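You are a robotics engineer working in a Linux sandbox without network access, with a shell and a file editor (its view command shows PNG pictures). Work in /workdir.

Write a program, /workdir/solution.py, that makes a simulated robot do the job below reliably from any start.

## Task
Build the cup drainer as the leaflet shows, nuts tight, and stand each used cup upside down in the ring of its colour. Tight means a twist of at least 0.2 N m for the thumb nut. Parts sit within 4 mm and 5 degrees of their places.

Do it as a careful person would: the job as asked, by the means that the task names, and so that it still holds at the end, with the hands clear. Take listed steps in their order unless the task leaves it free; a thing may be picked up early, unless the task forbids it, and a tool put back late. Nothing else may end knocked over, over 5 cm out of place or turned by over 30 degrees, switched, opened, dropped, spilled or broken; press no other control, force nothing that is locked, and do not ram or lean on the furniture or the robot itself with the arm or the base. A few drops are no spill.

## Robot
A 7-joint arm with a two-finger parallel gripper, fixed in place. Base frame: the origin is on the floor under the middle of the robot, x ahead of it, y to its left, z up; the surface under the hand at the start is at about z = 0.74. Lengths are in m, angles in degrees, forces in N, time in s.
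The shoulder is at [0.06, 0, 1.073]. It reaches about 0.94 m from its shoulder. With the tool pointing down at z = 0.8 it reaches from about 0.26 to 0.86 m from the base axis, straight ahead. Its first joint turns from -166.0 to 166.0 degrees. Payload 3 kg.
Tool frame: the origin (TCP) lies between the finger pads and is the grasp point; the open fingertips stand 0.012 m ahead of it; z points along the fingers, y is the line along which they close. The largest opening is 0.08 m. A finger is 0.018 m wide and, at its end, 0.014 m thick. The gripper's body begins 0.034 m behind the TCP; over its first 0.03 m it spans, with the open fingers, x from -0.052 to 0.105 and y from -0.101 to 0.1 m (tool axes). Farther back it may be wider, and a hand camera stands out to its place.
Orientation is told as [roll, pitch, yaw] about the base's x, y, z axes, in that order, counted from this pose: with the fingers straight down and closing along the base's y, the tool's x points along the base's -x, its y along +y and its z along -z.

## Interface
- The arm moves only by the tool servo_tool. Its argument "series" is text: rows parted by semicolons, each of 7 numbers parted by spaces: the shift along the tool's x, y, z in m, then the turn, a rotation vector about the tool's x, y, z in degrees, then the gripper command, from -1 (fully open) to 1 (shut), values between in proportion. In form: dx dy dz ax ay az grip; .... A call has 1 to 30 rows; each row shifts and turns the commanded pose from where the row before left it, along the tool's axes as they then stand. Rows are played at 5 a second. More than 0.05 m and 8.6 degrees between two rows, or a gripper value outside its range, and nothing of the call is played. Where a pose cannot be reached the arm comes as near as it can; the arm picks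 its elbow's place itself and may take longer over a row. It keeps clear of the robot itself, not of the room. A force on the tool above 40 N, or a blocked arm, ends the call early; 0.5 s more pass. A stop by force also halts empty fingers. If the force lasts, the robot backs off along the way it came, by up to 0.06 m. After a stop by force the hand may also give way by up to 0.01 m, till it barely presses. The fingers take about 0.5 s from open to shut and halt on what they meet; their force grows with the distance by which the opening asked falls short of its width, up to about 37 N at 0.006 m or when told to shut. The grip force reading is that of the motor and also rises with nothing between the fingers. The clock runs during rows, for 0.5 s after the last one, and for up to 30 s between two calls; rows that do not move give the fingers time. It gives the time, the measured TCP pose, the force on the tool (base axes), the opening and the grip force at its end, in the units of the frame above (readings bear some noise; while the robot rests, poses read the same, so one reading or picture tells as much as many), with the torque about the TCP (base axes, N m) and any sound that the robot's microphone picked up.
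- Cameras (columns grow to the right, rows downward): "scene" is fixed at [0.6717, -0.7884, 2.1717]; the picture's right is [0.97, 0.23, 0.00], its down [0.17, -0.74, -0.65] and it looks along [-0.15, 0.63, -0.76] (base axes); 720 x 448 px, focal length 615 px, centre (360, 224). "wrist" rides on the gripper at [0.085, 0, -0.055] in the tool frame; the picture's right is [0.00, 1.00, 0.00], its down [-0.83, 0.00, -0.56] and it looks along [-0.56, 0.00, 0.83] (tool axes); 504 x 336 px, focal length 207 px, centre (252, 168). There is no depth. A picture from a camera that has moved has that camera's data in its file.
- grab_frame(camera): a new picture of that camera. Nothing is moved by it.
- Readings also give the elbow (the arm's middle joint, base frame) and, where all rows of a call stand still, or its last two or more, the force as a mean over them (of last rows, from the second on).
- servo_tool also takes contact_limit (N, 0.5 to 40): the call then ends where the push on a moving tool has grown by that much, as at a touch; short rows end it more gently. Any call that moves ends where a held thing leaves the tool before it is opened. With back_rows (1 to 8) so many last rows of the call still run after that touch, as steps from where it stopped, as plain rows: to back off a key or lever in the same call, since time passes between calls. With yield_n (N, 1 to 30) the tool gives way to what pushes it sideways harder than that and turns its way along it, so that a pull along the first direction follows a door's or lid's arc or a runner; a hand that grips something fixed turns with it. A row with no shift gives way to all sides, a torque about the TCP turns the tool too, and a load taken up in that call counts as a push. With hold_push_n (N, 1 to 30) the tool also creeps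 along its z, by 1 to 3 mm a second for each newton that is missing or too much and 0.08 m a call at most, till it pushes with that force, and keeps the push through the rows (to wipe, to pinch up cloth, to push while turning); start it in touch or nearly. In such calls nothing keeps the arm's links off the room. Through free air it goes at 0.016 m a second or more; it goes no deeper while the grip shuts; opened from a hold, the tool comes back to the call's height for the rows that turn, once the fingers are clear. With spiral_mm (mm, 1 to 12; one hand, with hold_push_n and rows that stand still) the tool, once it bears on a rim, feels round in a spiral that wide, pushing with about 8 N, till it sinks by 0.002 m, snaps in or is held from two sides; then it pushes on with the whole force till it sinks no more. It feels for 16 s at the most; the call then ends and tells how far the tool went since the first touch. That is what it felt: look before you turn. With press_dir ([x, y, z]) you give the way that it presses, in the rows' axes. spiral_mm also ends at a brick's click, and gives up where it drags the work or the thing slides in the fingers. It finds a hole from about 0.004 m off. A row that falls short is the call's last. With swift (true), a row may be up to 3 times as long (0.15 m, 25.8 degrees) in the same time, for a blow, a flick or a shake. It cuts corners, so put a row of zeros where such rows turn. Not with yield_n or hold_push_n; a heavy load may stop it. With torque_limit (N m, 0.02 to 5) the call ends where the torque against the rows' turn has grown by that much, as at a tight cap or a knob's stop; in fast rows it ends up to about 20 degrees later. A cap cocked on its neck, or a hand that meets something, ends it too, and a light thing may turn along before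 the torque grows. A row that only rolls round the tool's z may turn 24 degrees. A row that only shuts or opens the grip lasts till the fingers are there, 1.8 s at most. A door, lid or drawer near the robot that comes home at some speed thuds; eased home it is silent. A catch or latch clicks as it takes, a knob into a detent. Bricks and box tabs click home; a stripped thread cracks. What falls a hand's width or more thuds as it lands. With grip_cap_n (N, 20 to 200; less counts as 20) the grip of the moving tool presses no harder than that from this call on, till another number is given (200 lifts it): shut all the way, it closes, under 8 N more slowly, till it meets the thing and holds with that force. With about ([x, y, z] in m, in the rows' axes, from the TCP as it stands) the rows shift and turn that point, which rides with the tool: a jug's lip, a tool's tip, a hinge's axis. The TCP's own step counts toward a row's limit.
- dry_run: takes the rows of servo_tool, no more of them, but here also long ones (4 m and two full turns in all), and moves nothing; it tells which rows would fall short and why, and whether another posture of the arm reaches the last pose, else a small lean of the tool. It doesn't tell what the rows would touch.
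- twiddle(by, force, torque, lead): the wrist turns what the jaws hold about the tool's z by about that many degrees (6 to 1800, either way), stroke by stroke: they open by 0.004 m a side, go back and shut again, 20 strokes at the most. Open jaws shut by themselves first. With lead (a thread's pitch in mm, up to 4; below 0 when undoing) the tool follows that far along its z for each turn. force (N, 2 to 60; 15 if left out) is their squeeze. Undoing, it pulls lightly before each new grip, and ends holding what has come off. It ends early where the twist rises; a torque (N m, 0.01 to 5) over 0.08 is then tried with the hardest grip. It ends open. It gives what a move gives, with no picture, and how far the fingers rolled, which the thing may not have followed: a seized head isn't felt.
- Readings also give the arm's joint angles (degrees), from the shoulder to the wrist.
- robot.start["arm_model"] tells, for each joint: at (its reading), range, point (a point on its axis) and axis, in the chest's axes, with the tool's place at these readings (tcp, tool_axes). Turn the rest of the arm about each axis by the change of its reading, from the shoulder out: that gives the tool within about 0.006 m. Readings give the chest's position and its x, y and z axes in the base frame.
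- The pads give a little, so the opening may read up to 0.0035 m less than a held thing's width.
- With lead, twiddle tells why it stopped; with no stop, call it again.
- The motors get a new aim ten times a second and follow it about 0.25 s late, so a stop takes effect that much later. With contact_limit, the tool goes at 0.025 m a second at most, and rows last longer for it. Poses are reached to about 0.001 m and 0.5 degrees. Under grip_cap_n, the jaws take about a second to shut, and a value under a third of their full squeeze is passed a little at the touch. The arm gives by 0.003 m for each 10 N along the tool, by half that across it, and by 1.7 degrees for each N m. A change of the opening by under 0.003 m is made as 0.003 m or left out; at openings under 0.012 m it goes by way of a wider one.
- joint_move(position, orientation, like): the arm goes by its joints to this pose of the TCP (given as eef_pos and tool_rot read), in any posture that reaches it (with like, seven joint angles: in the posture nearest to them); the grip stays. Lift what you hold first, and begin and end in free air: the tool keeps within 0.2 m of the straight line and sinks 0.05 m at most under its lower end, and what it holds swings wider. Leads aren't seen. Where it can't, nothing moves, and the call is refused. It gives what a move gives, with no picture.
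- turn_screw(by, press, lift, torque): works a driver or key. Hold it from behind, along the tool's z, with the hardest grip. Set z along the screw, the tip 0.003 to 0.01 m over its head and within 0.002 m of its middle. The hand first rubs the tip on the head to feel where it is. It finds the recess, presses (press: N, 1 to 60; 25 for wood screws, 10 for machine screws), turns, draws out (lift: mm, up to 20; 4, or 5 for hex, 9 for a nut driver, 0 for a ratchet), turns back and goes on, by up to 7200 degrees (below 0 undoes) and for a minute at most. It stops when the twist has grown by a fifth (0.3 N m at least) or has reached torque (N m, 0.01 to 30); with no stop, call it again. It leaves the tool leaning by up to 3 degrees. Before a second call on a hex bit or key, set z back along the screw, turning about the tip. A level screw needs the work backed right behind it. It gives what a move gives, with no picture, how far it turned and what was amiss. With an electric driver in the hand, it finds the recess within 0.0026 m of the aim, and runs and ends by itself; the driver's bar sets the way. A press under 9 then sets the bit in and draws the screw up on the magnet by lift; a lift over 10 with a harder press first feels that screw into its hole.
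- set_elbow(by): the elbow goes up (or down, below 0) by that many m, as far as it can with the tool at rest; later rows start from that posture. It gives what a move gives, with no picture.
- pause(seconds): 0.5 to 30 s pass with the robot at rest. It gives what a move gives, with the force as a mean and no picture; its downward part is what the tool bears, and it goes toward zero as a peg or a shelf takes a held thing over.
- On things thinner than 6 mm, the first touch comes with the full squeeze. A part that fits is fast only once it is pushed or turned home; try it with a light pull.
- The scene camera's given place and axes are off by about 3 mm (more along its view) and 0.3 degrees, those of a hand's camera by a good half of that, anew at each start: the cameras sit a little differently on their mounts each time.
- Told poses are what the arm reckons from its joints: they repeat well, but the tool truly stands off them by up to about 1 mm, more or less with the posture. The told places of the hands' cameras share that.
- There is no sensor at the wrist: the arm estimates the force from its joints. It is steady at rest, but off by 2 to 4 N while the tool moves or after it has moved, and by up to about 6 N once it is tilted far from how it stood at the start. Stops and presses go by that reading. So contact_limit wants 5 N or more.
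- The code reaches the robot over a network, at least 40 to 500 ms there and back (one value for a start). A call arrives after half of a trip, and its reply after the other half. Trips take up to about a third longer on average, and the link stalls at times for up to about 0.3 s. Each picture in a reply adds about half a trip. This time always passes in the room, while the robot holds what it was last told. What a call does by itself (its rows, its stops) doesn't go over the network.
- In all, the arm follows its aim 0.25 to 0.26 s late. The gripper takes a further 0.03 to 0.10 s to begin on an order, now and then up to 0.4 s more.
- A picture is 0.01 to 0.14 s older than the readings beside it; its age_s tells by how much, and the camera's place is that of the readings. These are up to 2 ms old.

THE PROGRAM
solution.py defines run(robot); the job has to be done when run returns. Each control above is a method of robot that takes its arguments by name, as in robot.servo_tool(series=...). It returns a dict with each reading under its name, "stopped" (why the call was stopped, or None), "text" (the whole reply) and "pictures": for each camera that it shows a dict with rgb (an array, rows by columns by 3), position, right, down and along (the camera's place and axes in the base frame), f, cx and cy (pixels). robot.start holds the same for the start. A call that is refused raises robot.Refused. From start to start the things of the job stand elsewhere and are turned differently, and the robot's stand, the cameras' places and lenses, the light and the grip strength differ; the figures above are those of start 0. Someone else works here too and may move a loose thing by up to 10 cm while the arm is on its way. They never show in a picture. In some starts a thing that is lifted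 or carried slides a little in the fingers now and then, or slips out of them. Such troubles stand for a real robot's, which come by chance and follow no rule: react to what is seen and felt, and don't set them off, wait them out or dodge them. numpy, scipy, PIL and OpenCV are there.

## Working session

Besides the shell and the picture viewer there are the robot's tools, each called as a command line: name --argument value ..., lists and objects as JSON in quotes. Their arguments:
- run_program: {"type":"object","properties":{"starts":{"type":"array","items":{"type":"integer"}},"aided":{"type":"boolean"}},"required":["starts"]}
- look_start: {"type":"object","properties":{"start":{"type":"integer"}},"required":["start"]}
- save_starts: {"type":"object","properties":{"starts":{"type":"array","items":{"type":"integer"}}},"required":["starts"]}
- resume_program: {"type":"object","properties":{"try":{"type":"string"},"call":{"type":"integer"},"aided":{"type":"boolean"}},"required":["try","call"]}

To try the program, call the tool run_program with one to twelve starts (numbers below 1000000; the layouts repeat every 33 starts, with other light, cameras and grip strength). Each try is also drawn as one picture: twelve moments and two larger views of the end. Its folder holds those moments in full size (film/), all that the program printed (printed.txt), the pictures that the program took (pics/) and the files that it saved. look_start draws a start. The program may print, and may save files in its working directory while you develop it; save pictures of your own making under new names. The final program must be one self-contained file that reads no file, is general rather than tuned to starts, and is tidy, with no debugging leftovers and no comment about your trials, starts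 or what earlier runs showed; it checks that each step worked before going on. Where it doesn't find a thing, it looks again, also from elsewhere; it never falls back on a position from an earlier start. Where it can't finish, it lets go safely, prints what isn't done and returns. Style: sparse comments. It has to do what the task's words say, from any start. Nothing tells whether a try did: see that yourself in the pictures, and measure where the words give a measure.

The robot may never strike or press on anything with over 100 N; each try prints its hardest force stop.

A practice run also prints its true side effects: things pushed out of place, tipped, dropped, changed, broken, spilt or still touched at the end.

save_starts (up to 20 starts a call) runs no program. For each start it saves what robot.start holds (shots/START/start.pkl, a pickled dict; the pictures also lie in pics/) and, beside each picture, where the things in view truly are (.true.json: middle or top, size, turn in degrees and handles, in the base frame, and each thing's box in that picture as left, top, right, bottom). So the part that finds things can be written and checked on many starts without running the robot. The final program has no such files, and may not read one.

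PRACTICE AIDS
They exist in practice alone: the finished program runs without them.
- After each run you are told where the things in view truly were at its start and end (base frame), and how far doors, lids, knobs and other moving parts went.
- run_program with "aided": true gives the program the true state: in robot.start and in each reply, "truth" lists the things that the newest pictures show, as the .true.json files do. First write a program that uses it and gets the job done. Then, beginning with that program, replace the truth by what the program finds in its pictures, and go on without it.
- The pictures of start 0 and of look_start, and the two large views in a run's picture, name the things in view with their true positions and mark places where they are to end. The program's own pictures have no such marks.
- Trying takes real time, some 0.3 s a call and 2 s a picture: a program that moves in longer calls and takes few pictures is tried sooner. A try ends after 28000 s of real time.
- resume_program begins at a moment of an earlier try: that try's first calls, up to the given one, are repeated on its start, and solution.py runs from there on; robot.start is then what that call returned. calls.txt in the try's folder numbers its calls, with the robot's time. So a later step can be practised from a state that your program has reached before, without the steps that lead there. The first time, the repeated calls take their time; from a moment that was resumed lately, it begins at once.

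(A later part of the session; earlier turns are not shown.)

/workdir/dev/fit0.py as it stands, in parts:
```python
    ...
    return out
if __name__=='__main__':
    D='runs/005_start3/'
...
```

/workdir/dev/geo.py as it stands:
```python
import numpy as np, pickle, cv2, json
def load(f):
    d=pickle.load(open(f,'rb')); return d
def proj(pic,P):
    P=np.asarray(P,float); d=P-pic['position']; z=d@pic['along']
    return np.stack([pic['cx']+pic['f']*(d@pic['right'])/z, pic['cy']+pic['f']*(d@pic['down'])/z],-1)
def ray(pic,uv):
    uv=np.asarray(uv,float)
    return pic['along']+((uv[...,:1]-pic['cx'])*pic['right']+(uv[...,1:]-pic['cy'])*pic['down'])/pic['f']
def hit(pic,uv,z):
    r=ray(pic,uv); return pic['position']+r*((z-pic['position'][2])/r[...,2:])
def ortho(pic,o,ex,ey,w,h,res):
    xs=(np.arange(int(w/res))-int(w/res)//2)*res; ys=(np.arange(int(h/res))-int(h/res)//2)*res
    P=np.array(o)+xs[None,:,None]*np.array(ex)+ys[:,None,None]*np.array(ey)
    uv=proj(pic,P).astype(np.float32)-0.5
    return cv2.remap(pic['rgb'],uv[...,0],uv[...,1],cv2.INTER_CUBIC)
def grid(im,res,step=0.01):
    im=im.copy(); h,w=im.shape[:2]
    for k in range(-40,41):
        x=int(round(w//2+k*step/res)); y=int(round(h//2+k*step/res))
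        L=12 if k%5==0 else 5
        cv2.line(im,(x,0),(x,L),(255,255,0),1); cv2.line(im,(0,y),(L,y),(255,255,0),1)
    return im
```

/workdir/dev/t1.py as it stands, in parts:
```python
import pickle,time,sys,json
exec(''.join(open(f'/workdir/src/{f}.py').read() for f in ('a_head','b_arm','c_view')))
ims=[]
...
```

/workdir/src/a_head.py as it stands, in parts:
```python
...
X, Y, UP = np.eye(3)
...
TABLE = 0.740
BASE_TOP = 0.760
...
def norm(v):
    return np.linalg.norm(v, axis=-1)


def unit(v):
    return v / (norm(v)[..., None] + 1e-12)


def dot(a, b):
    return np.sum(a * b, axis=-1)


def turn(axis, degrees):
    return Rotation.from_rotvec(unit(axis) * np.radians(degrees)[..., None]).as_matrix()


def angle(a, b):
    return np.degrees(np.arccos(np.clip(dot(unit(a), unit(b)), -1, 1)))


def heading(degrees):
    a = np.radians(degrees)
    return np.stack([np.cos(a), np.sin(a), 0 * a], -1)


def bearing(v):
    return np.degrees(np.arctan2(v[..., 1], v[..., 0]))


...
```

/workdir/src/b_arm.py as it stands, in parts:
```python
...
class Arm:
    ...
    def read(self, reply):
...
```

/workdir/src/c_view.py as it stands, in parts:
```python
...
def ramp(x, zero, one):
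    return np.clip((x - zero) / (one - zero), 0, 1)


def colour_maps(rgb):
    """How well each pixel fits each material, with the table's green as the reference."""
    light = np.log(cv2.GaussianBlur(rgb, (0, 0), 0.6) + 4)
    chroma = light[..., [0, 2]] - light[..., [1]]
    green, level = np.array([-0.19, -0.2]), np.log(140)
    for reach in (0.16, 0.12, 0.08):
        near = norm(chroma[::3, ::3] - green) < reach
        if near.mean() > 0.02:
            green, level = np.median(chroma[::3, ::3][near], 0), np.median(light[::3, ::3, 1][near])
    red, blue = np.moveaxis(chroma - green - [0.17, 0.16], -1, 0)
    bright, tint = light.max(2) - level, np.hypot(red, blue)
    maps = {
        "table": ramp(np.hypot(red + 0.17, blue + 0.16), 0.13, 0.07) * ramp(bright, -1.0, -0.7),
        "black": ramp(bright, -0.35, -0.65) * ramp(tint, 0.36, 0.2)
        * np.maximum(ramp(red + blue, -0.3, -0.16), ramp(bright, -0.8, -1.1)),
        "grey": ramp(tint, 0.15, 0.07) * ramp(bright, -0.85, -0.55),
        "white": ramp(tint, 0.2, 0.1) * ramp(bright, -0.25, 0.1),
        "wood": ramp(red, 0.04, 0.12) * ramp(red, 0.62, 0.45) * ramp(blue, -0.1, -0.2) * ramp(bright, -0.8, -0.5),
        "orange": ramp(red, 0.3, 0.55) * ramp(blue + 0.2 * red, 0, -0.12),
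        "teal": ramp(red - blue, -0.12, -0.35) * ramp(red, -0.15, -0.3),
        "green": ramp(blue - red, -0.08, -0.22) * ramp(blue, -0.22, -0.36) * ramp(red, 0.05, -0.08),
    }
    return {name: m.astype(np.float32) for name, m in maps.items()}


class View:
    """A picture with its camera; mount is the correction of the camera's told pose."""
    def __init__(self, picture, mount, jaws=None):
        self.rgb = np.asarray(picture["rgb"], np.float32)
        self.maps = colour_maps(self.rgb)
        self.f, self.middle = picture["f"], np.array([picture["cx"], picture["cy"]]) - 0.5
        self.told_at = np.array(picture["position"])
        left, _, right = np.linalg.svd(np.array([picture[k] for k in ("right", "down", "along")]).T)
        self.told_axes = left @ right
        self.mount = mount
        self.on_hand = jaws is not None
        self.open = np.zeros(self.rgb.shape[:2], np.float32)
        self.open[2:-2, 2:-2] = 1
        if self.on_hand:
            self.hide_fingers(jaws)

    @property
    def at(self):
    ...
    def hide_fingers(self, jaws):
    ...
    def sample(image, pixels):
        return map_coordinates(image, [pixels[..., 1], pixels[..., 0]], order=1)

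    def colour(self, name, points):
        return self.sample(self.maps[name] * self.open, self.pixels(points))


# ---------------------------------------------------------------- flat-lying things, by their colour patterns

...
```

View /workdir/view/a.png

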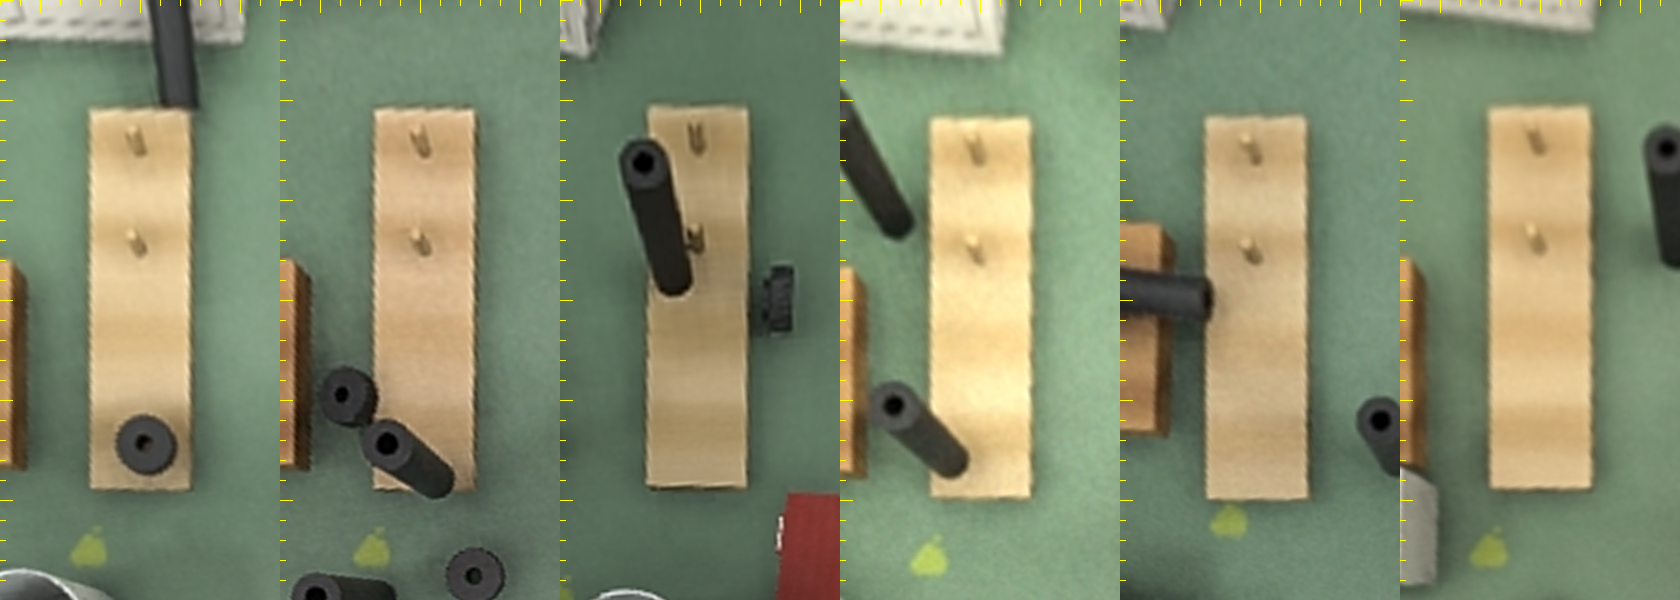

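```bash
cd /workdir; python - <<'E'
import sys; sys.path.insert(0,'dev')
from geo import *
def crop(f,P,size=0.03):
    pic=load(f)['pic']; P=np.array(P); r=P-pic['position']; r/=np.linalg.norm(r); ex=np.cross(r,[0,0,1.]); ex/=np.linalg.norm(ex); ey=np.cross(r,ex)
    im=ortho(pic,P,ex,ey,2*size,2*size,0.0002); im=(255*(im/255.)**0.6).astype(np.uint8); return grid(im,0.0002,0.002)
ims=[crop(f'runs/015_start15/v{i}.pkl',[0.595,0.377,0.754]) for i in (2,4)]+[crop(f'runs/015_start16/v4.pkl',[0.705,-0.099,0.75]),crop(f'runs/015_start28/v4.pkl',[0.703,0.295,0.749])]
ims+=[crop('runs/012_start3/n0.pkl',[0.5815,0.2959,0.8845]),crop('runs/011_start3/c2.pkl',[0.5815,0.2959,0.8845]),crop('runs/005_start3/n0.pkl',[0.591,0.135,0.7475]),crop('runs/005_start3/s0.pkl',[0.591,0.135,0.7475])]
cv2.imwrite('view/a.png',np.vstack([np.hstack(ims[:4]),np.hstack(ims[4:])])[...,::-1])
E
```

```text
(no output)
```

View /workdir/view/a.png

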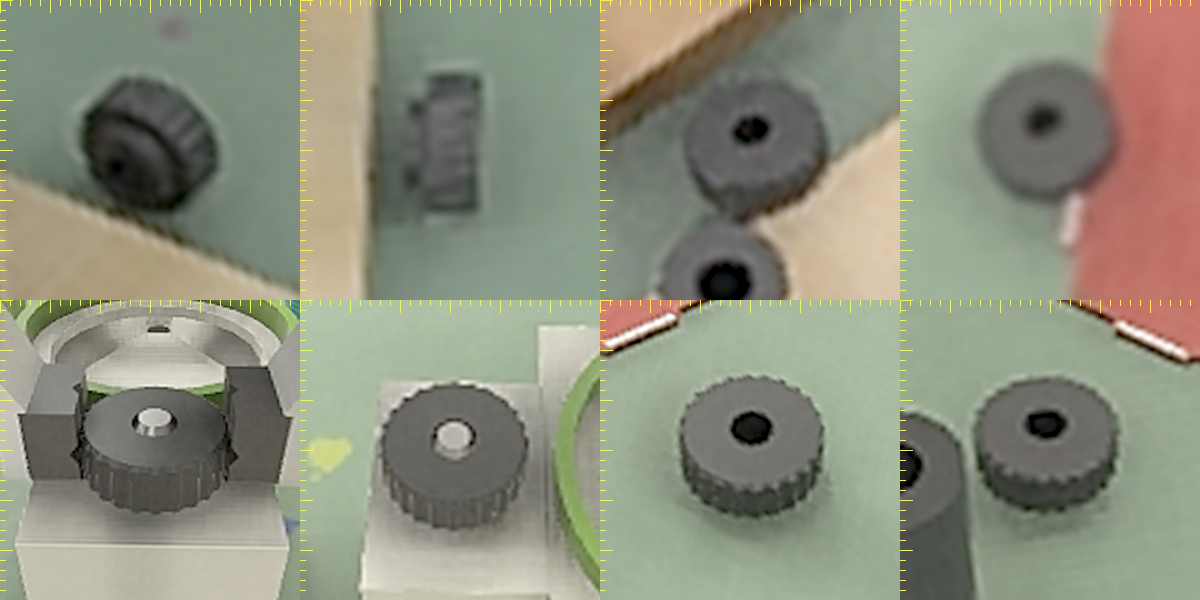

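```bash
cd /workdir; cat > src/a2_things.py <<'E'


# ---------------------------------------------------------------- the kit

ROD_X, ROD_TOP = 0.142, 0.893
PLATE_ON_TABLE, PLATE_ON_SPACERS = 0.782, 0.877
RING_X = {"orange": -0.082, "teal": 0.0, "green": 0.082}
LEAFLET_SLOPE = np.array([0.0, np.sin(np.radians(28)), np.cos(np.radians(28))])


@dataclass(frozen=True)
class Kind:
    """A sort of thing; the round ones are cones about their local z, centred on the origin."""
    name: str
    colour: str = ""
    height: float = 0.0
    foot: float = 0.0
    top: float = 0.0
    lip: float = 0.0
    collar: float = 0.0

    def radius(self, z):
        return self.foot + (self.top - self.foot) * np.clip(z / self.height + 0.5, 0, 1)

    def depth(self, rise):
        """How far the lowest point lies under the centre when the axis has this upward part."""
        side, end = np.sqrt(np.maximum(0, 1 - rise ** 2)), self.height / 2
        return np.max([self.foot * side + end * rise, (self.top + self.lip) * side - end * rise,
                       0.6 * self.foot * side + (end + self.collar) * rise], 0)

    @property
    def lying_rise(self):
        return np.sin(np.arctan2(self.top + self.lip - self.foot, self.height))


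BASE, HOPPER, LEAFLET, PEG_BOARD = Kind("base"), Kind("hopper"), Kind("leaflet"), Kind("peg board")
BEAKER = Kind("beaker", "grey", 0.070, 0.0241, 0.029)
SPACER = Kind("spacer", "black", 0.075, 0.010, 0.010)
NUT = Kind("nut", "black", 0.011, 0.014, 0.014, collar=0.004)
CUPS = [Kind(f"{colour} cup", colour, 0.080, 0.0222, 0.0337, lip=0.0016) for colour in RING_X]


def axes_about(axis):
    """Axes with the given z and a level y."""
    level = np.cross(UP, axis)
    y = unit(np.where(norm(level)[..., None] < 1e-6, Y, level))
    return np.stack([np.cross(y, axis), y, axis], -1)


@dataclass
class Thing:
    """A thing's pose, or a batch of poses. The origins of base and hopper lie in their top faces."""
    kind: Kind
    centre: np.ndarray
    axes: np.ndarray

    @property
    def axis(self):
        return self.axes[..., 2]

    @property
    def tilt(self):
        return angle(self.axis, UP)

    def __getitem__(self, index):
        return Thing(self.kind, self.centre[index], self.axes[index])

    def point(self, local):
        return self.centre + np.asarray(local, float) @ self.axes.T

    def local(self, points):
        return (points - self.centre) @ self.axes

    def seen_from(self, p, R):
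        return Thing(self.kind, (self.centre - p) @ R, R.T @ self.axes)

    def carried_by(self, p, R):
        return Thing(self.kind, p + R @ self.centre, R @ self.axes)

    def shifted(self, by):
        return replace(self, centre=self.centre + by)

    def flipped(self):
        return replace(self, axes=self.axes * [-1, 1, -1])

    def solids(self):
        kind = self.kind

        def box(centre, half, axes=np.eye(3)):
            return Solid(self.point(centre), self.axes @ axes, np.array(half))

        def post(x, y, z0, z1, radius, taper=0.0):
            return Solid(self.point([x, y, (z0 + z1) / 2]), self.axes, np.array([radius, radius, (z1 - z0) / 2]), taper)

        if kind is BASE:
            return [box([0, 0, -0.01], [0.165, 0.05, 0.01]), post(0, 0, 0, 0.006, 0.0305),
                    *(post(x, 0, 0, ROD_TOP - BASE_TOP, 0.004) for x in (-ROD_X, ROD_X))]
        if kind is HOPPER:
            return [box([0, 0, -0.021], [0.16, 0.025, 0.021]), box([0, 0, -0.015], [0.124, 0.042, 0.015]),
                    *(post(x, 0, 0, 0.008, 0.041) for x in RING_X.values())]
        if kind is PEG_BOARD:
            return [box([0, 0, 0.005], [0.095, 0.025, 0.005]), *(post(x, 0, 0, 0.026, 0.004) for x in (0.025, 0.075))]
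        if kind is LEAFLET:
            back = np.cross(LEAFLET_SLOPE, X)
            return [box(0.145 * LEAFLET_SLOPE + 0.04 * back, [0.212, 0.04, 0.16], np.array([X, back, LEAFLET_SLOPE]).T)]
        wide = kind.top + kind.lip
        return [post(0, 0, -kind.height / 2, kind.height / 2, (kind.foot + wide) / 2, (wide - kind.foot) / kind.height)]

    def balls(self):
        """Rows of centre and radius that roughly fill the thing."""
        kind = self.kind
        if kind is HOPPER:
            points, radius = patch(np.linspace(-0.142, 0.142, 13), [-0.02, 0.02], -0.02), 0.024
        else:
            radius = min(0.007, kind.height / 2)
            heights = np.linspace(-1, 1, int(kind.height / 0.02) + 2) * (kind.height / 2 - radius)
            points = np.vstack([circle(z * UP, kind.radius(z) + kind.lip - radius, int(kind.top / 0.003) + 2) for z in heights])
        return np.column_stack([self.point(points), np.full(len(points), radius)])


@dataclass
class Solid:
    """A box or, with a taper, a cone about its local z."""
    centre: np.ndarray
    axes: np.ndarray
    half: np.ndarray
    taper: float = None

    def distance(self, points):
        local = (points - self.centre) @ self.axes
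        if self.taper is None:
            gap = np.abs(local) - self.half
        else:
            radius = self.half[0] + self.taper * np.clip(local[..., 2], -self.half[2], self.half[2])
            gap = np.stack([norm(local[..., :2]) - radius, np.abs(local[..., 2]) - self.half[2]], -1)
        return norm(np.maximum(gap, 0)) + np.minimum(gap.max(-1), 0)

    @property
    def extent(self):
        return np.abs(self.axes) @ (self.half + np.array([1, 1, 0]) * (self.taper or 0) * self.half[2])


def patch(xs, ys, z):
    x, y = grid(xs, ys)
    return np.stack([x, y, 0 * x + z], 1)


def circle(centre, radius, n=24):
    return np.asarray(centre) + radius * heading(np.arange(n) * 360 / n)
E
python - <<'E'
s=open('/workdir/src/c_view.py').read()
s=s[:s.index('# ---------------------------------------------------------------- flat-lying')].rstrip()+'\n'
s=s.replace('''        "orange":''','''        "red": ramp(red, 0.4, 0.6) * ramp(blue + 0.2 * red, -0.05, 0.05),
        "orange":''')
s=s.replace('''        self.rgb = np.asarray(picture["rgb"], np.float32)
        self.maps = colour_maps(self.rgb)
''','''        rgb = np.asarray(picture["rgb"], np.float32)
        self.rgb = cv2.GaussianBlur(rgb, (0, 0), 0.7)
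''').replace('''            self.hide_fingers(jaws)
''','''            self.hide_fingers(jaws)
        self.maps = {name: m * self.open for name, m in colour_maps(rgb).items()}
''').replace("self.sample(self.maps[name] * self.open, self.pixels(points))","self.sample(self.maps[name], self.pixels(points))")
s=s.replace('''        return map_coordinates(image, [pixels[..., 1], pixels[..., 0]], order=1)
''','''        return map_coordinates(image, [pixels[..., 1], pixels[..., 0]], order=1)
''')
open('/workdir/src/c_view.py','w').write(s)
E
cat > src/d_find.py <<'E'


# ---------------------------------------------------------------- finding flat things by their colour patterns

def border(half_x, half_y, z):
    return np.vstack([patch(np.linspace(-half_x, half_x, 11), [-half_y, half_y], z),
                      patch([-half_x, half_x], np.linspace(-half_y, half_y, 7)[1:-1], z)])


def on_leaflet(xs, heights):
    x, s = grid(xs, heights)
    return x[:, None] * X + s[:, None] * LEAFLET_SLOPE


# Rows of colour, weight and the local points at which the colour is looked for.
PATTERNS = {
    BASE: [("wood", 0.5, border(0.158, 0.043, 0)), ("wood", -0.7, border(0.175, 0.06, -0.01)),
           ("wood", 0.5, patch([-0.12, -0.08, -0.045, 0.045, 0.08, 0.12], [-0.012, 0.012], 0)),
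           ("white", 0.5, circle(0.006 * UP, 0.028, 12)), ("wood", -0.3, circle(0.006 * UP, 0.028, 12))],
    HOPPER: [*((colour, 0.4, circle([x, 0, 0.007], 0.039, 16)) for colour, x in RING_X.items()),
             ("grey", 0.3, patch([-0.154, -0.13, 0.13, 0.154], [-0.018, 0.018], 0)),
             ("grey", 0.3, np.vstack([circle([x, 0, 0], 0.024, 6) for x in RING_X.values()]))],
    PEG_BOARD: [("wood", 1.0, border(0.09, 0.02, 0.01)), ("wood", -1.0, border(0.102, 0.032, 0.005))],
    LEAFLET: [("white", 0.5, on_leaflet(np.linspace(-0.2, 0.2, 15), [0.007])),
              ("table", 0.5, patch(np.linspace(-0.2, 0.2, 15), [-0.007], 0)),
              ("white", 0.5, on_leaflet([-0.204, 0.204], np.linspace(0.01, 0.2, 6))),
              ("table", 0.5, on_leaflet([-0.218, 0.218], np.linspace(0, 0.06, 4)))],
}


def flat(kind, poses):
    """Level things from rows of x, y, z and yaw."""
    return Thing(kind, poses[..., :3], turn(UP, poses[..., 3]))


def pattern_match(things, view):
    return sum(weight * view.colour(colour, points @ np.swapaxes(things.axes, -1, -2) + things.centre[..., None, :]).mean(-1)
               for colour, weight, points in PATTERNS[things.kind])


def best_flat(kind, views, points, yaws):
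    """The pose about the given points that fits the kind's pattern best, and how well."""
    if not len(points):
        return None, 0.0
    index, yaw = grid(np.arange(len(points)), yaws)
    poses = np.column_stack([points[index], yaw])
    offsets = [0, -1, 1, -2, 2]
    steps = np.stack(grid(offsets, offsets, [0], offsets), 1) * [0.006, 0.006, 0, 2.5]
    for scale in (1, 0.6, 0.35, 0.2, 0):
        scores = sum(pattern_match(flat(kind, poses), view) for view in views)
        best = poses[np.argmax(scores)]
        poses = best + scale * steps
    return flat(kind, best), scores.max()


def showing(colour, views, z, share):
    """Points at a height, within the arm's range, whose surroundings show the colour."""
    cells = np.arange(-1.15, 1.15, 0.012)
    points = patch(cells, cells, z)
    seen = [cv2.blur(view.colour(colour, points).reshape(len(cells), -1), (5, 5)).ravel() for view in views]
    return points[(np.sort(seen, 0)[-2:].mean(0) > share) & (np.abs(norm(points[:, :2]) - 0.66) < 0.48)]


# ---------------------------------------------------------------- finding round things by their outlines

def outline(things, eye, n):
    """Points and tangents on the foot's arc, the top's arc and the two sides, and each point's share."""
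    kind, axis, centre = things.kind, things.axis[..., None, :], things.centre[..., None, :]
    along = dot(eye - centre, axis)
    aside = eye - centre - along[..., None] * axis
    front = unit(aside)
    across = np.cross(axis, front)
    taper = (kind.top - kind.foot) / kind.height
    graze = np.arccos(np.clip((kind.radius(0) + taper * along) / (norm(aside) + 1e-9), -1, 1))
    t = (np.arange(n) + 0.5) / n * 2 - 1
    points, tangents, shares = [], [], []
    for end, radius in ((-1, kind.foot), (1, kind.top + kind.lip)):
        facing = end * along > kind.height / 2
        span = np.where(facing, np.pi - graze, graze)
        a = (np.pi * facing + span * t)[..., None]
        points.append(centre + end * kind.height / 2 * axis + radius * (np.cos(a) * front + np.sin(a) * across))
        tangents.append(np.cos(a) * across - np.sin(a) * front)
        shares.append(2 * span * radius + 0 * t)
    for side in (-1, 1):
        radial = np.cos(graze)[..., None] * front + side * np.sin(graze)[..., None] * across
        z = 0.45 * kind.height * t[:, None]
        points.append(centre + z * axis + kind.radius(z) * radial)
        tangents.append(unit(axis + taper * radial) + 0 * z)
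        shares.append(kind.height * np.sin(graze) * norm(aside) / norm(eye - centre) + 0 * t)
    points, tangents, shares = np.concatenate(points, -2), np.concatenate(tangents, -2), np.concatenate(shares, -1)
    outward = dot(np.cross(tangents, points - eye), points - centre)
    return points, tangents * np.sign(outward)[..., None], shares / shares.sum(-1, keepdims=True)


def outline_match(things, view, slack=0.0):
    """The colour's share just inside the outline, less its share just outside."""
    kind = things.kind
    points, tangents, shares = outline(things, view.at, 6)
    rays = points - view.at
    step = np.maximum(1.8 * norm(rays) / view.f, slack)[..., None]
    outward = unit(np.cross(tangents, rays))
    inside = view.colour(kind.colour, points - (step + 3 * kind.lip) * outward)
    return dot(shares, inside - view.colour(kind.colour, points + step * outward))


def match(thing, view):
    return pattern_match(thing, view) if thing.kind in PATTERNS else outline_match(thing, view)


def trial_axes(kind):
    rises = [kind.lying_rise] + ([0.7] if kind is SPACER else [])
    turns = np.arange(0, 360, 20.0)
    axes = [UP[None], -UP[None]] + [np.sqrt(1 - rise ** 2) * heading(turns) + rise * UP for rise in rises]
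    axes = np.vstack(axes)
    if kind.foot == kind.top:
        axes = axes[axes @ [0.01, 0.001, 1] > 0]
    return axes_about(axes)


def round_candidates(kind, views, points, count=4):
    """Well separated poses about the given centres whose outlines fit the colour best."""
    cover = sum(view.colour(kind.colour, points + offset) for view in views
                for offset in 0.5 * kind.foot * np.array([X, -X, Y, -Y])) / 4
    order = np.argsort(-cover)[:500]
    points = points[order[cover[order] > 0.6 * min(2, len(views))]]
    axes = trial_axes(kind)
    which, turned = grid(np.arange(len(points)), np.arange(len(axes)))
    things = Thing(kind, points[which], axes[turned])
    things = things[things.centre[:, 2] - kind.depth(things.axis[:, 2]) > TABLE - 0.006]
    if not len(things.centre):
        return []
    scores = sum(np.maximum(0, outline_match(things, view, 0.3 * kind.foot)) for view in views)
    found = []
    while len(found) < count and scores.max() > 0.3:
        found.append(things[np.argmax(scores)])
        scores[(norm(things.centre - found[-1].centre) < 0.025) & (angle(things.axis, found[-1].axis) < 40)] = 0
    return found


# ---------------------------------------------------------------- fitting poses to edges

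def ring_edge(centre, radius, n, outer=True):
    points = circle(centre, radius, n)
    return points, np.cross(unit(points - centre), UP) * (1 if outer else -1)


def straight_edge(a, b, n):
    a, b = np.array(a), np.array(b)
    return a + np.linspace(0.06, 0.94, n)[:, None] * (b - a), np.tile(unit(b - a), (n, 1))


def edges(thing, eye):
    """Rows of the colour inside an edge (if it is known), its points and its tangents."""
    kind = thing.kind
    if kind is BASE:
        corners = patch([-0.165, 0.165], [-0.05, 0.05], 0)[[0, 1, 3, 2, 0]]
        local = [(None, *straight_edge(a, b, n)) for a, b, n in zip(corners, corners[1:], (10, 26, 10, 26))]
        local += [("white", *ring_edge(0.006 * UP, 0.0305, 30)), ("white", *ring_edge(0.006 * UP, 0.02525, 30, False))]
        for x in (-ROD_X, ROD_X):
            rod = Thing(Kind("rod", "", 0.05, 0.004, 0.004), np.array([x, 0, ROD_TOP - BASE_TOP - 0.026]), np.eye(3))
            local.append((None, *(a[16:] for a in outline(rod, thing.local(eye), 8)[:2])))
    elif kind is HOPPER:
        local = [(colour, *ring_edge([x, 0, 0.008], radius, 30, radius > 0.04))
                 for colour, x in RING_X.items() for radius in (0.04085, 0.0373)]
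        for s in (-1, 1):
            local += [(None, *ring_edge([s * ROD_X, 0, 0], 0.00485, 12)),
                      (None, *straight_edge([-0.124, s * 0.042, 0], [0.124, s * 0.042, 0], 16)),
                      (None, *straight_edge([s * 0.16, -0.025, 0], [s * 0.16, 0.025, 0], 10)),
                      *((None, *straight_edge([s * 0.126, y, 0], [s * 0.16, y, 0], 6)) for y in (-0.025, 0.025))]
    else:
        points, tangents, shares = outline(thing, eye, 16)
        colours = [kind.colour, "white" if kind.lip else kind.colour, kind.colour, kind.colour]
        return [(colour, points[i:i + 16], tangents[i:i + 16])
                for colour, i in zip(colours, range(0, 64, 16)) if shares[i] > 0.004]
    return [(colour, thing.point(points), tangents @ thing.axes.T) for colour, points, tangents in local]


def trace_edge(view, colour, points, tangents, reach):
    """The pixels of the strongest edges across the expected ones, with their normals and weights."""
    pixels = view.pixels(points)
    normals = unit(view.pixels(points + 1e-4 * tangents) - pixels)[:, ::-1] * [1, -1]
    offsets = np.arange(-reach - 0.5, reach + 0.6, 0.25)
    probes = pixels[:, None] + offsets[:, None] * normals[:, None]
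    profile = cv2.remap(view.rgb, probes.astype(np.float32), None, cv2.INTER_CUBIC)
    strength = norm(profile[:, 4:] - profile[:, :-4])
    probes, offsets = probes[:, 2:-2], offsets[2:-2]
    merit = 1 - 0.3 * (offsets / reach) ** 2 + 0 * strength
    if colour:
        inner, outer = (view.sample(view.maps[colour], probes + d * normals[:, None]) for d in (-1.7, 1.7))
        merit = merit * (0.15 + np.clip(inner - outer, 0, 0.6))
    rows, best = np.arange(len(points)), np.argmax(strength * merit, 1)
    near = np.abs(np.arange(len(offsets)) - best[:, None]) <= 3
    peak = near * np.maximum(strength - 0.75 * strength[rows, best, None], 0) + 1e-9 * near
    found = pixels + (peak @ offsets / peak.sum(1))[:, None] * normals
    weights = ramp(strength[rows, best], 4, 12) * ramp(merit[rows, best], 0.1, 0.4)
    return found, normals, weights * (view.sample(view.open, found) > 0.99) * (np.abs(offsets[best]) < reach)


def refine(thing, views, shift=0.005, twist=8.0, frame=np.eye(3), reaches=(4, 2.5, 1.5, 1.5), mounts=()):
    """Fits a pose to the edges. shift and twist are its freedom along and about the frame's axes;
    the given camera mounts are corrected too."""
    freedom = np.concatenate([np.broadcast_to(shift, 3), np.radians(np.broadcast_to(twist, 3))])
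    mount_freedom = np.array([0.002] * 3 + [0.004] * 3)

    def moved(x):
        for i, mount in enumerate(mounts, 1):
            mount[:] = x[6 * i:6 * i + 6] * mount_freedom
        change = (x[:6] * freedom).reshape(2, 3) @ frame.T
        return Thing(thing.kind, thing.centre + change[0], Rotation.from_rotvec(change[1]).as_matrix() @ thing.axes)

    def misfit(x):
        now = moved(x)
        gaps = [weights * dot(view.pixels(now.point(local)) - found, normals) / 0.4
                for view, local, found, normals, weights in traces]
        return np.concatenate([np.sign(g) * np.sqrt(np.log1p(g ** 2)) for g in gaps] + [x])

    x = np.concatenate([np.zeros(6), *(mount / mount_freedom for mount in mounts)])
    for reach in reaches:
        now, traces = moved(x), []
        for view in views:
            parts = [(now.local(points), *trace_edge(view, colour, points, tangents, reach))
                     for colour, points, tangents in edges(now, view.at)]
            traces.append((view, *map(np.concatenate, zip(*parts))))
        x = least_squares(misfit, x, diff_step=None, max_nfev=12, xtol=1e-3, ftol=1e-3).x
    return moved(x)
E
cat > dev/t2.py <<'E'
import pickle,time,sys,json,glob,os
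exec(''.join(open(f'/workdir/src/{f}.py').read() for f in ('a_head','a2_things','b_arm','c_view','d_find')))
np.set_printoptions(precision=4,suppress=True,linewidth=200)
def loadrun(D):
    ms,mw=np.zeros(6),np.zeros(6); sc=pickle.load(open(D+'/scene.pkl','rb')); V=[View(sc['pic'],ms)]; T=list(sc['truth'])
    for f in sorted(glob.glob(D+'/v*.pkl')):
        d=pickle.load(open(f,'rb')); V.append(View(d['pic'],mw,0.08)); T+=d['truth']
    T=list({(t['name'],tuple(t['centre'])):t for t in T}.values())
    return V,T,ms,mw
RUNS=['/workdir/runs/014_start0']+[d for d in sorted(glob.glob('/workdir/runs/015_start*')) if '14' not in d[-2:]]
if __name__=='__main__':
  for D in RUNS:
    V,T,ms,mw=loadrun(D); t0=time.time()
    b,s=best_flat(BASE,V,showing('wood',V,BASE_TOP,0.2),np.arange(0,180,6.))
    if dot(b.axes[:,1],b.centre)<0: b.axes=b.axes*[-1,-1,1]
    b=refine(b,V,[0.005,0.005,0.0005],[0.1,0.1,2],mounts=(mw,ms))
    print(D[-7:],b.centre,bearing(b.axes[:,0]).round(2),'mw',(mw*1000).round(1),'ms',(ms*1000).round(1),round(time.time()-t0,1))
    def tr(n): return [t for t in T if n in t['name']]
    h,s=best_flat(HOPPER,V,showing('teal',V,0.79,0.05),np.arange(0,360,8.)); h0=h
    h=Thing(HOPPER,h.centre*[1,1,0]+UP*0.782,h.axes); h=refine(h,V,twist=3)
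    t=tr('hopper')[0]; out=f" hop {s:.1f} {((h.centre-t['centre']-UP*0.017)*1000).round(1)} {bearing(h.axes[:,0])-t['yaw']:.1f} {h.tilt:.1f}"
    pts=showing('wood',V,0.75,0.4); l=np.abs(b.local(pts)); pts=pts[(l[:,0]>0.175)|(l[:,1]>0.06)]
    p,s=best_flat(PEG_BOARD,V,pts,np.arange(0,180,8.)); t=tr('peg')[0]
    E=None
    pts[:,2]=TABLE; p,s=best_flat(PEG_BOARD,V,pts,np.arange(0,180,8.))
    out+=f" peg {s:.1f} {((p.centre-t['centre'])[:2]*1000).round(1)} {(bearing(p.axes[:,0])-t['yaw'])%180:.1f}"
    pts=b.point(patch(np.arange(-0.9,0.9,0.02),np.arange(0.08,0.4,0.012),-0.02)); yaws=bearing(b.axes[:,0])+np.arange(-24,25,4.)
    for k in range(2):
        L,s=best_flat(LEAFLET,V,pts,yaws); pts=pts[norm(pts-L.centre)>0.38]
        out+=f" L {s:.1f} {b.local(L.centre)[:2].round(2)}"
        for t in tr('leaflet'):
            if norm(L.centre[:2]-t['centre'][:2])<0.2: out+=f" e{(L.local(np.array(t['centre']))[:2]*1000).round()} {bearing(L.axes[:,0])-t['yaw']:.1f}"
    print(out,round(time.time()-t0,1))
E
python dev/t2.py
```

```text
_start0 [0.4821 0.3961 0.7602] -45.03 mw [ 1.1 -0.8  2.  -3.9 -0.7  1.8] ms [ 0.8  0.   0.6 -0.6  0.9  4.1] 0.9
 hop 4.5 [ 1.3  0.2 -0.1] 0.3 0.3 peg 3.6 [-0.6 -2. ] 89.5 L 6.5 [0.01 0.13] e[-19. 188.] 10.6 L 6.3 [0.55 0.25] 2.6
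start15 [0.3382 0.5387 0.7599] -45.03 mw [ 1.3 -1.6 -1.4 -1.5 -1.6 -0.2] ms [-2.2 -0.2 -1.2 -2.9 -3.9 -0.2] 0.9
 hop 4.9 [-0.9  1.3 -0.4] -0.2 0.1 peg 4.1 [ 0.  -0.1] 90.0 L 7.7 [-0.02  0.22] e[ 0. 97.] 0.5 L 6.2 [0.55 0.25] 2.6
start16 [0.7196 0.0913 0.76  ] -90.03 mw [ 1.8 -0.1  0.   0.6  4.  -2. ] ms [-3.6 -2.1  2.4 -0.5 -3.7 -6.3] 0.8
 hop 4.1 [-0.1  1.4 -0.3] 0.1 0.4 peg 4.5 [-1.5  1.1] 89.1 L 8.6 [0.06 0.19] e[ 4. 98.] -0.7 L 5.0 [0.55 0.25] 2.4
start18 [ 0.6082 -0.4115  0.76  ] -135.02 mw [ 0.1  0.1  3.4 -1.3  0.1 -2.6] ms [ 0.4  0.2 -3.3  3.1  1.  -2.3] 0.8
 hop 4.4 [ 0.4 -1.2 -0.9] -0.4 0.9 peg 4.9 [-1.6 -2.5] 89.9 L 8.1 [-0.03  0.2 ] e[ 1. 94.] 1.0 L 5.7 [0.55 0.25] 2.4
start22 [ 0.7214 -0.01    0.7602] -89.99 mw [-1.5  0.9  2.5 -0.6 -0.6 -1. ] ms [-0.6 -0.2  0.9  1.2 -2.1 -2.3] 0.8
 hop 4.1 [ 1.1 -0.8 -3.2] -0.1 1.4 peg 3.4 [-0.3 -0.6] 90.5 L 7.9 [-0.06  0.2 ] e[-3. 93.] 1.0 L 5.4 [0.55 0.25] 2.5
start25 [0.67   0.089  0.7599] -90.0 mw [ 0.4  0.6 -2.7 -0.6  2.8 -3.5] ms [ 0.4  0.4 -0.  -1.2 -5.8 -0.7] 0.9
 hop 5.2 [ 0.2 -0.8 -1.5] -0.2 0.6 peg 5.2 [ 0.2 -1. ] 90.0 L 7.6 [-0.07  0.22] e[ 1. 96.] -0.5 L 6.1 [0.55 0.25] 2.5
start26 [0.6232 0.3267 0.76  ] -44.93 mw [-0.9  0.1 -0.6 -3.   1.7 -1.4] ms [ 0.1 -1.4  3.4 -1.8 -4.6  2.2] 1.0
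 hop 4.0 [ 0.7  1.  -1.1] -0.4 0.3 peg 5.0 [1.5 2.1] 89.4 L 9.1 [0.07 0.17] e[-1. 96.] -0.4 L 5.3 [0.55 0.25] 2.7
start27 [0.2684 0.6069 0.7602] -44.94 mw [ 0.3 -2.7  1.2 -0.4 -2.8  0.8] ms [ 2.2  0.4  0.4 -1.9 -0.8 -1.8] 0.9
 hop 4.3 [ 0.  -1.5 -3. ] 0.0 1.1 peg 4.9 [-1.  -1.3] 89.4 L 8.7 [0.04 0.2 ] e[-1. 99.] 0.6 L 6.1 [0.55 0.25] 2.6
start28 [0.4812 0.5384 0.76  ] -44.9 mw [ 1.1 -1.2  0.4 -2.5 -1.1  0.1] ms [ 0.9  0.8 -3.4  1.4  2.   1.5] 0.8
 hop 4.6 [ 0.4  0.4 -4.4] -0.3 1.7 peg 4.5 [0.6 1. ] 90.5 L 8.0 [0.04 0.2 ] e[-0. 98.] 0.1 L 4.9 [-0.36  0.16] 2.5
start30 [0.3403 0.3945 0.7599] -45.05 mw [ 0.3 -1.5 -1.3  0.6 -1.3  1.9] ms [-0.3  1.3 -2.7  0.9  6.4 -1.1] 1.2
 hop 5.0 [ 0.7 -1.9 -0.5] -0.0 0.1 peg 4.9 [ 2.2 -2.9] 89.0 L 7.2 [-0.04  0.22] e[-3. 95.] -1.5 L 5.0 [0.34 0.22] 2.9
start31 [0.718  0.0414 0.76  ] -89.93 mw [ 0.2  0.3 -0.7 -3.3  2.5 -0.1] ms [-1.   0.3  1.   0.3 -8.  -4. ] 0.9
 hop 4.8 [-2.3  1.8 -0.8] -0.1 0.2 peg 4.0 [-3.   1.9] 88.5 L 9.4 [0.02 0.18] e[  2. 100.] -0.4 L 5.9 [0.55 0.25] 2.5
_start4 [0.4792 0.4648 0.7602] -45.11 mw [-0.6 -1.7  2.6 -4.9 -2.3  3.5] ms [-0.4  0.3 -0.8  1.9  2.2 -0.1] 0.9
 hop 3.9 [-2.  -1.6 -0.2] 0.0 0.4 peg 4.7 [-1.  -1.8] 89.9 L 8.9 [-0.05  0.18] e[ -4. 100.] 0.0 L 5.3 [0.33 0.19] 2.5
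```

```bash
cd /workdir; python - <<'E'
s=open('/workdir/src/d_find.py').read()
s=s.replace('''              ("table", 0.5, patch(np.linspace(-0.2, 0.2, 15), [-0.007], 0)),
              ("white", 0.5, on_leaflet([-0.204, 0.204], np.linspace(0.01, 0.2, 6))),
              ("table", 0.5, on_leaflet([-0.218, 0.218], np.linspace(0, 0.06, 4)))],''','''              ("white", -0.5, patch(np.linspace(-0.2, 0.2, 15), [-0.007], 0)),
              ("white", 0.5, on_leaflet([-0.204, 0.204], np.linspace(0.01, 0.1, 4))),
              ("white", -0.5, on_leaflet([-0.218, 0.218], np.linspace(0.01, 0.1, 4))),
              ("table", -1.0, on_leaflet(np.linspace(-0.2, 0.2, 5), [0.03, 0.1, 0.2]))],''')
s=s.replace('''def ring_edge(centre, radius, n, outer=True):
    points = circle(centre, radius, n)
    return points, np.cross(unit(points - centre), UP) * (1 if outer else -1)
''','''def wall_edge(x, radius, height, side, eye, n=30):
    """The outline of a ring's outer (side 1) or inner (-1) wall: its foot where it faces the eye, else its top."""
    points = circle(x * X, radius, n)
    outward = side * unit(points - x * X)
    return points + height * UP * (dot(outward, eye - points) < 0)[:, None], np.cross(outward, UP)
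''')
s=s.replace('''[("white", *ring_edge(0.006 * UP, 0.0305, 30)), ("white", *ring_edge(0.006 * UP, 0.02525, 30, False))]''','''[("white", *wall_edge(0, radius, 0.006, side, thing.local(eye))) for radius, side in ((0.0305, 1), (0.02525, -1))]''')
s=s.replace('''        local = [(colour, *ring_edge([x, 0, 0.008], radius, 30, radius > 0.04))
                 for colour, x in RING_X.items() for radius in (0.04085, 0.0373)]''','''        local = [(colour, *wall_edge(x, radius, 0.008, side, thing.local(eye)))
                 for colour, x in RING_X.items() for radius, side in ((0.04085, 1), (0.0373, -1))]''')
s=s.replace("*ring_edge([s * ROD_X, 0, 0], 0.00485, 12))","*wall_edge(s * ROD_X, 0.00485, 0, -1, eye, 12))")
open('/workdir/src/d_find.py','w').write(s)
E
python dev/t2.py | grep hop
cat > dev/t3.py <<'E'
exec(open('/workdir/dev/t2.py').read().split("if __name__")[0])
def taxis(t):
    return t['tilt']
for D in RUNS:
    V,T,ms,mw=loadrun(D); t0=time.time()
    b,s=best_flat(BASE,V,showing('wood',V,BASE_TOP,0.2),np.arange(0,180,6.))
    if dot(b.axes[:,1],b.centre)<0: b.axes=b.axes*[-1,-1,1]
    b=refine(b,V,[0.005,0.005,0.0005],[0.1,0.1,2],mounts=(mw,ms))
    out=D[-7:]; found=[]
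    for kind,n in [(k,1) for k in CUPS]+[(BEAKER,1),(SPACER,2),(NUT,2)]:
        st=0.006 if kind.foot<0.02 else 0.01
        zs=TABLE+kind.depth(kind.lying_rise if kind is not NUT else 1.)+np.arange(0,0.046 if kind is SPACER else 0.03,st)
        x,y,z=grid(np.arange(-0.33,0.6,st),np.arange(-0.25,0.33,st),zs-0.76); pts=b.point(np.stack([x,y,z],1))
        for i in range(n):
            for f in found: pts=pts[f.solids()[0].distance(pts)>0.6*min(kind.foot,kind.height/2)]
            C=[refine(c,V,0.005,10) for c in round_candidates(kind,V,pts,3)]
            S=[sum(max(0,match(c,v)) for v in V) for c in C]
            if not C: out+=f'\n  {kind.name} NONE'; continue
            c=C[int(np.argmax(S))]; found.append(c)
            t=min([t for t in T if kind.name in t['name']],key=lambda t:norm(c.centre-t['centre']))
            e=(c.centre-c.axis*kind.collar/2-t['centre'])*1000
            out+=f" |{kind.name[:3]} {max(S):.1f} {e.round().astype(int)} {c.tilt:.0f}"+(f"/{t['tilt']}" if t['tilt'] else '')
    print(out,round(time.time()-t0,1))
E
python dev/t3.py
```

```text
 hop 4.4 [1.3 0.2 0.2] 0.3 0.1 peg 3.6 [-0.6 -2. ] 89.0 L 3.1 [-0.04  0.22] e[ 1. 95.] -0.2 L 3.3 [0.55 0.25] 3.0
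 hop 4.8 [-0.9  1.3 -0.1] -0.2 0.0 peg 4.1 [ 0.  -0.1] 90.0 L 3.6 [-0.02  0.22] e[-0. 97.] 0.5 L 3.4 [0.55 0.25] 3.1
 hop 4.1 [-0.1  1.4  0.2] 0.1 0.2 peg 4.5 [-1.5  1.1] 89.1 L 4.1 [0.07 0.19] e[ 1. 98.] -0.0 L 2.8 [0.55 0.25] 2.8
 hop 4.2 [ 0.5 -1.3 -0.3] -0.4 0.7 peg 4.9 [-1.6 -1.3] 89.4 L 3.9 [-0.04  0.2 ] e[ 1. 93.] 0.5 L 3.1 [0.55 0.25] 2.7
 hop 4.0 [ 1.1 -0.6  0.1] -0.0 0.1 peg 3.4 [-0.3 -0.6] 90.0 L 3.6 [-0.07  0.2 ] e[ 0. 96.] -0.5 L 2.9 [0.55 0.25] 2.8
 hop 5.1 [ 0.3 -0.9 -0.4] -0.2 0.2 peg 5.2 [ 0.2 -1. ] 90.0 L 3.5 [-0.06  0.22] e[-1. 97.] 0.5 L 3.3 [0.55 0.25] 2.9
 hop 3.9 [ 0.6  1.2 -0.3] -0.4 0.1 peg 5.0 [1.5 2.1] 89.4 L 4.0 [0.07 0.17] e[-0. 96.] -0.4 L 2.7 [0.55 0.25] 3.0
 hop 4.2 [ 0.1 -1.3 -0.4] 0.0 0.6 peg 4.9 [-1.  -1.3] 89.5 L 4.2 [0.04 0.2 ] e[-2. 99.] 0.5 L 3.2 [0.55 0.25] 3.1
 hop 4.5 [ 0.2  0.7 -0.1] -0.3 0.1 peg 4.5 [-0.3  1. ] 89.6 L 3.6 [0.04 0.2 ] e[-0. 98.] 0.1 L 2.6 [0.55 0.24] 2.6
 hop 5.0 [ 0.7 -1.9 -0. ] -0.1 0.1 peg 4.9 [ 2.2 -2.9] 89.0 L 3.5 [-0.03  0.22] e[-2. 94.] 1.5 L 2.8 [0.55 0.25] 3.2
 hop 4.7 [-2.2  1.8 -0.3] -0.2 0.1 peg 4.0 [-3.   2.5] 88.3 L 4.6 [0.03 0.18] e[ -1. 100.] 0.1 L 2.8 [0.55 0.25] 2.7
 hop 3.8 [-2.1 -1.6  0.3] -0.0 0.2 peg 4.7 [-1.  -1.8] 89.9 L 4.0 [-0.05  0.18] e[ -3. 100.] 0.4 L 2.9 [0.55 0.25] 2.7
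_start0 |ora 4.5 [1 1 1] 1 |tea 3.3 [1 0 1] 0 |gre 2.7 [2 0 2] 1 |bea 2.0 [-68  78  12] 85 |spa 4.9 [1 0 1] 0 |spa 2.7 [ 61 -85 -10] 50 |nut 3.6 [2 0 1] 4 |nut 3.5 [ 1 -1  5] 135 4.7
start15 |ora 3.4 [-1  1  1] 1 |tea 4.4 [-2  2  1] 1 |gre 2.0 [-2  1  1] 1 |bea 2.4 [161 304 -13] 92 |spa 4.2 [-1  1  1] 1 |spa 3.5 [-2  1  1] 0 |nut 5.3 [-1  2  1] 9 |nut 5.1 [-1  0  4] 134 5.3
start16 |ora 5.2 [0 1 1] 1 |tea 3.6 [0 2 1] 1 |gre 1.5 [0 0 3] 1 |bea 2.3 [415  42 -17] 88 |spa 3.5 [-1  1  1] 0 |spa 2.8 [-1  1  1] 0 |nut 3.1 [-1  1  0] 19/19 |nut 3.2 [0 3 2] 12/19 4.9
start18 |ora 2.7 [ 0 -1  1] 2 |tea 4.2 [ 0 -1  0] 1 |gre 2.1 [ 0 -1  1] 1 |bea 1.5 [186 141   9] 87 |spa 4.2 [ 0 -1  1] 0 |spa 3.7 [ 0 -2  0] 0 |nut 3.7 [ 1 -1  0] 9 |nut 3.4 [0 1 5] 129 4.8
start22 |ora 2.9 [2 0 2] 2 |tea 4.5 [ 1 -1  2] 1 |gre 2.8 [2 0 1] 0 |bea 1.6 [362 290  -6] 84 |spa 4.9 [1 0 1] 0 |spa 3.2 [11 14  4] 30 |nut 4.9 [1 0 1] 7 |nut 4.5 [0 0 4] 133 4.8
start25 |ora 2.3 [ 0 -1  1] 1 |tea 4.1 [ 0 -1  1] 1 |gre 2.5 [ 0 -1  0] 1 |bea 1.9 [  5 135   7] 81 |spa 4.0 [ 0 -1  0] 0 |spa 4.0 [ 0 -1  0] 0 |nut 4.2 [ 0 -1  0] 8 |nut 4.0 [-1 -1  1] 8 5.5
start26 |ora 2.5 [1 2 1] 1 |tea 2.6 [1 2 2] 1 |gre 1.9 [ 3 10 -2] 173 |bea 3.4 [231 222 -10] 91 |spa 5.1 [0 1 1] 0 |spa 4.4 [1 2 0] 47/47 |nut 5.5 [1 2 1] 8 |nut 5.0 [0 1 4] 133 5.6
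start27 |ora 2.7 [-1 -1  2] 1 |tea 3.5 [ 0 -1  1] 1 |gre 2.4 [ 0 -2  0] 1 |bea 2.6 [225 265 -12] 87 |spa 3.2 [ 0 -1  1] 0 |spa 2.8 [ 140 -139   -8] 49 |nut 5.1 [-1 -1  0] 11 |nut 5.1 [-1 -1  0] 12 5.5
start28 |ora 2.9 [-1  1  1] 0 |tea 3.6 [0 2 0] 1 |gre 2.4 [-4  3 -8] 5 |bea 2.1 [181 344 -12] 93 |spa 3.7 [1 1 0] 0 |spa 3.2 [0 1 0] 0 |nut 2.8 [1 2 0] 8/13 |nut 2.1 [ 41 258  -1] 72 5.1
start30 |ora 3.2 [ 1 -2  1] 1 |tea 4.4 [ 1 -2  1] 0 |gre 1.8 [ 3 -1  2] 3 |bea 5.4 [ 1 -1  1] 0 |spa 5.3 [ 1 -2  1] 0 |spa 4.5 [ 1 -2  1] 0 |nut 3.2 [ 1 -2  1] 7 |nut 3.1 [-1 -4  3] 92 5.1
start31 |ora 2.8 [-2  1  1] 2 |tea 4.0 [-3  1  2] 1 |gre 1.8 [-2  1 -1] 1 |bea 3.8 [-2  2  2] 0 |spa 4.3 [-2  2  1] 0 |spa 3.4 [-2  2  1] 0 |nut 5.3 [-3  2  0] 8 |nut 5.3 [-3  2  1] 10 4.9
_start4 |ora 4.8 [-2 -2  1] 2 |tea 3.3 [-1 -3  1] 1 |gre 2.4 [-1 -3  1] 1 |bea 2.6 [137 402 -13] 92 |spa 3.9 [-3 -2  1] 92/90 |spa 3.2 [-2 -1  1] 0 |nut 5.6 [-2 -2  1] 6 |nut 5.0 [-2 -2  1] 9 5.1
```

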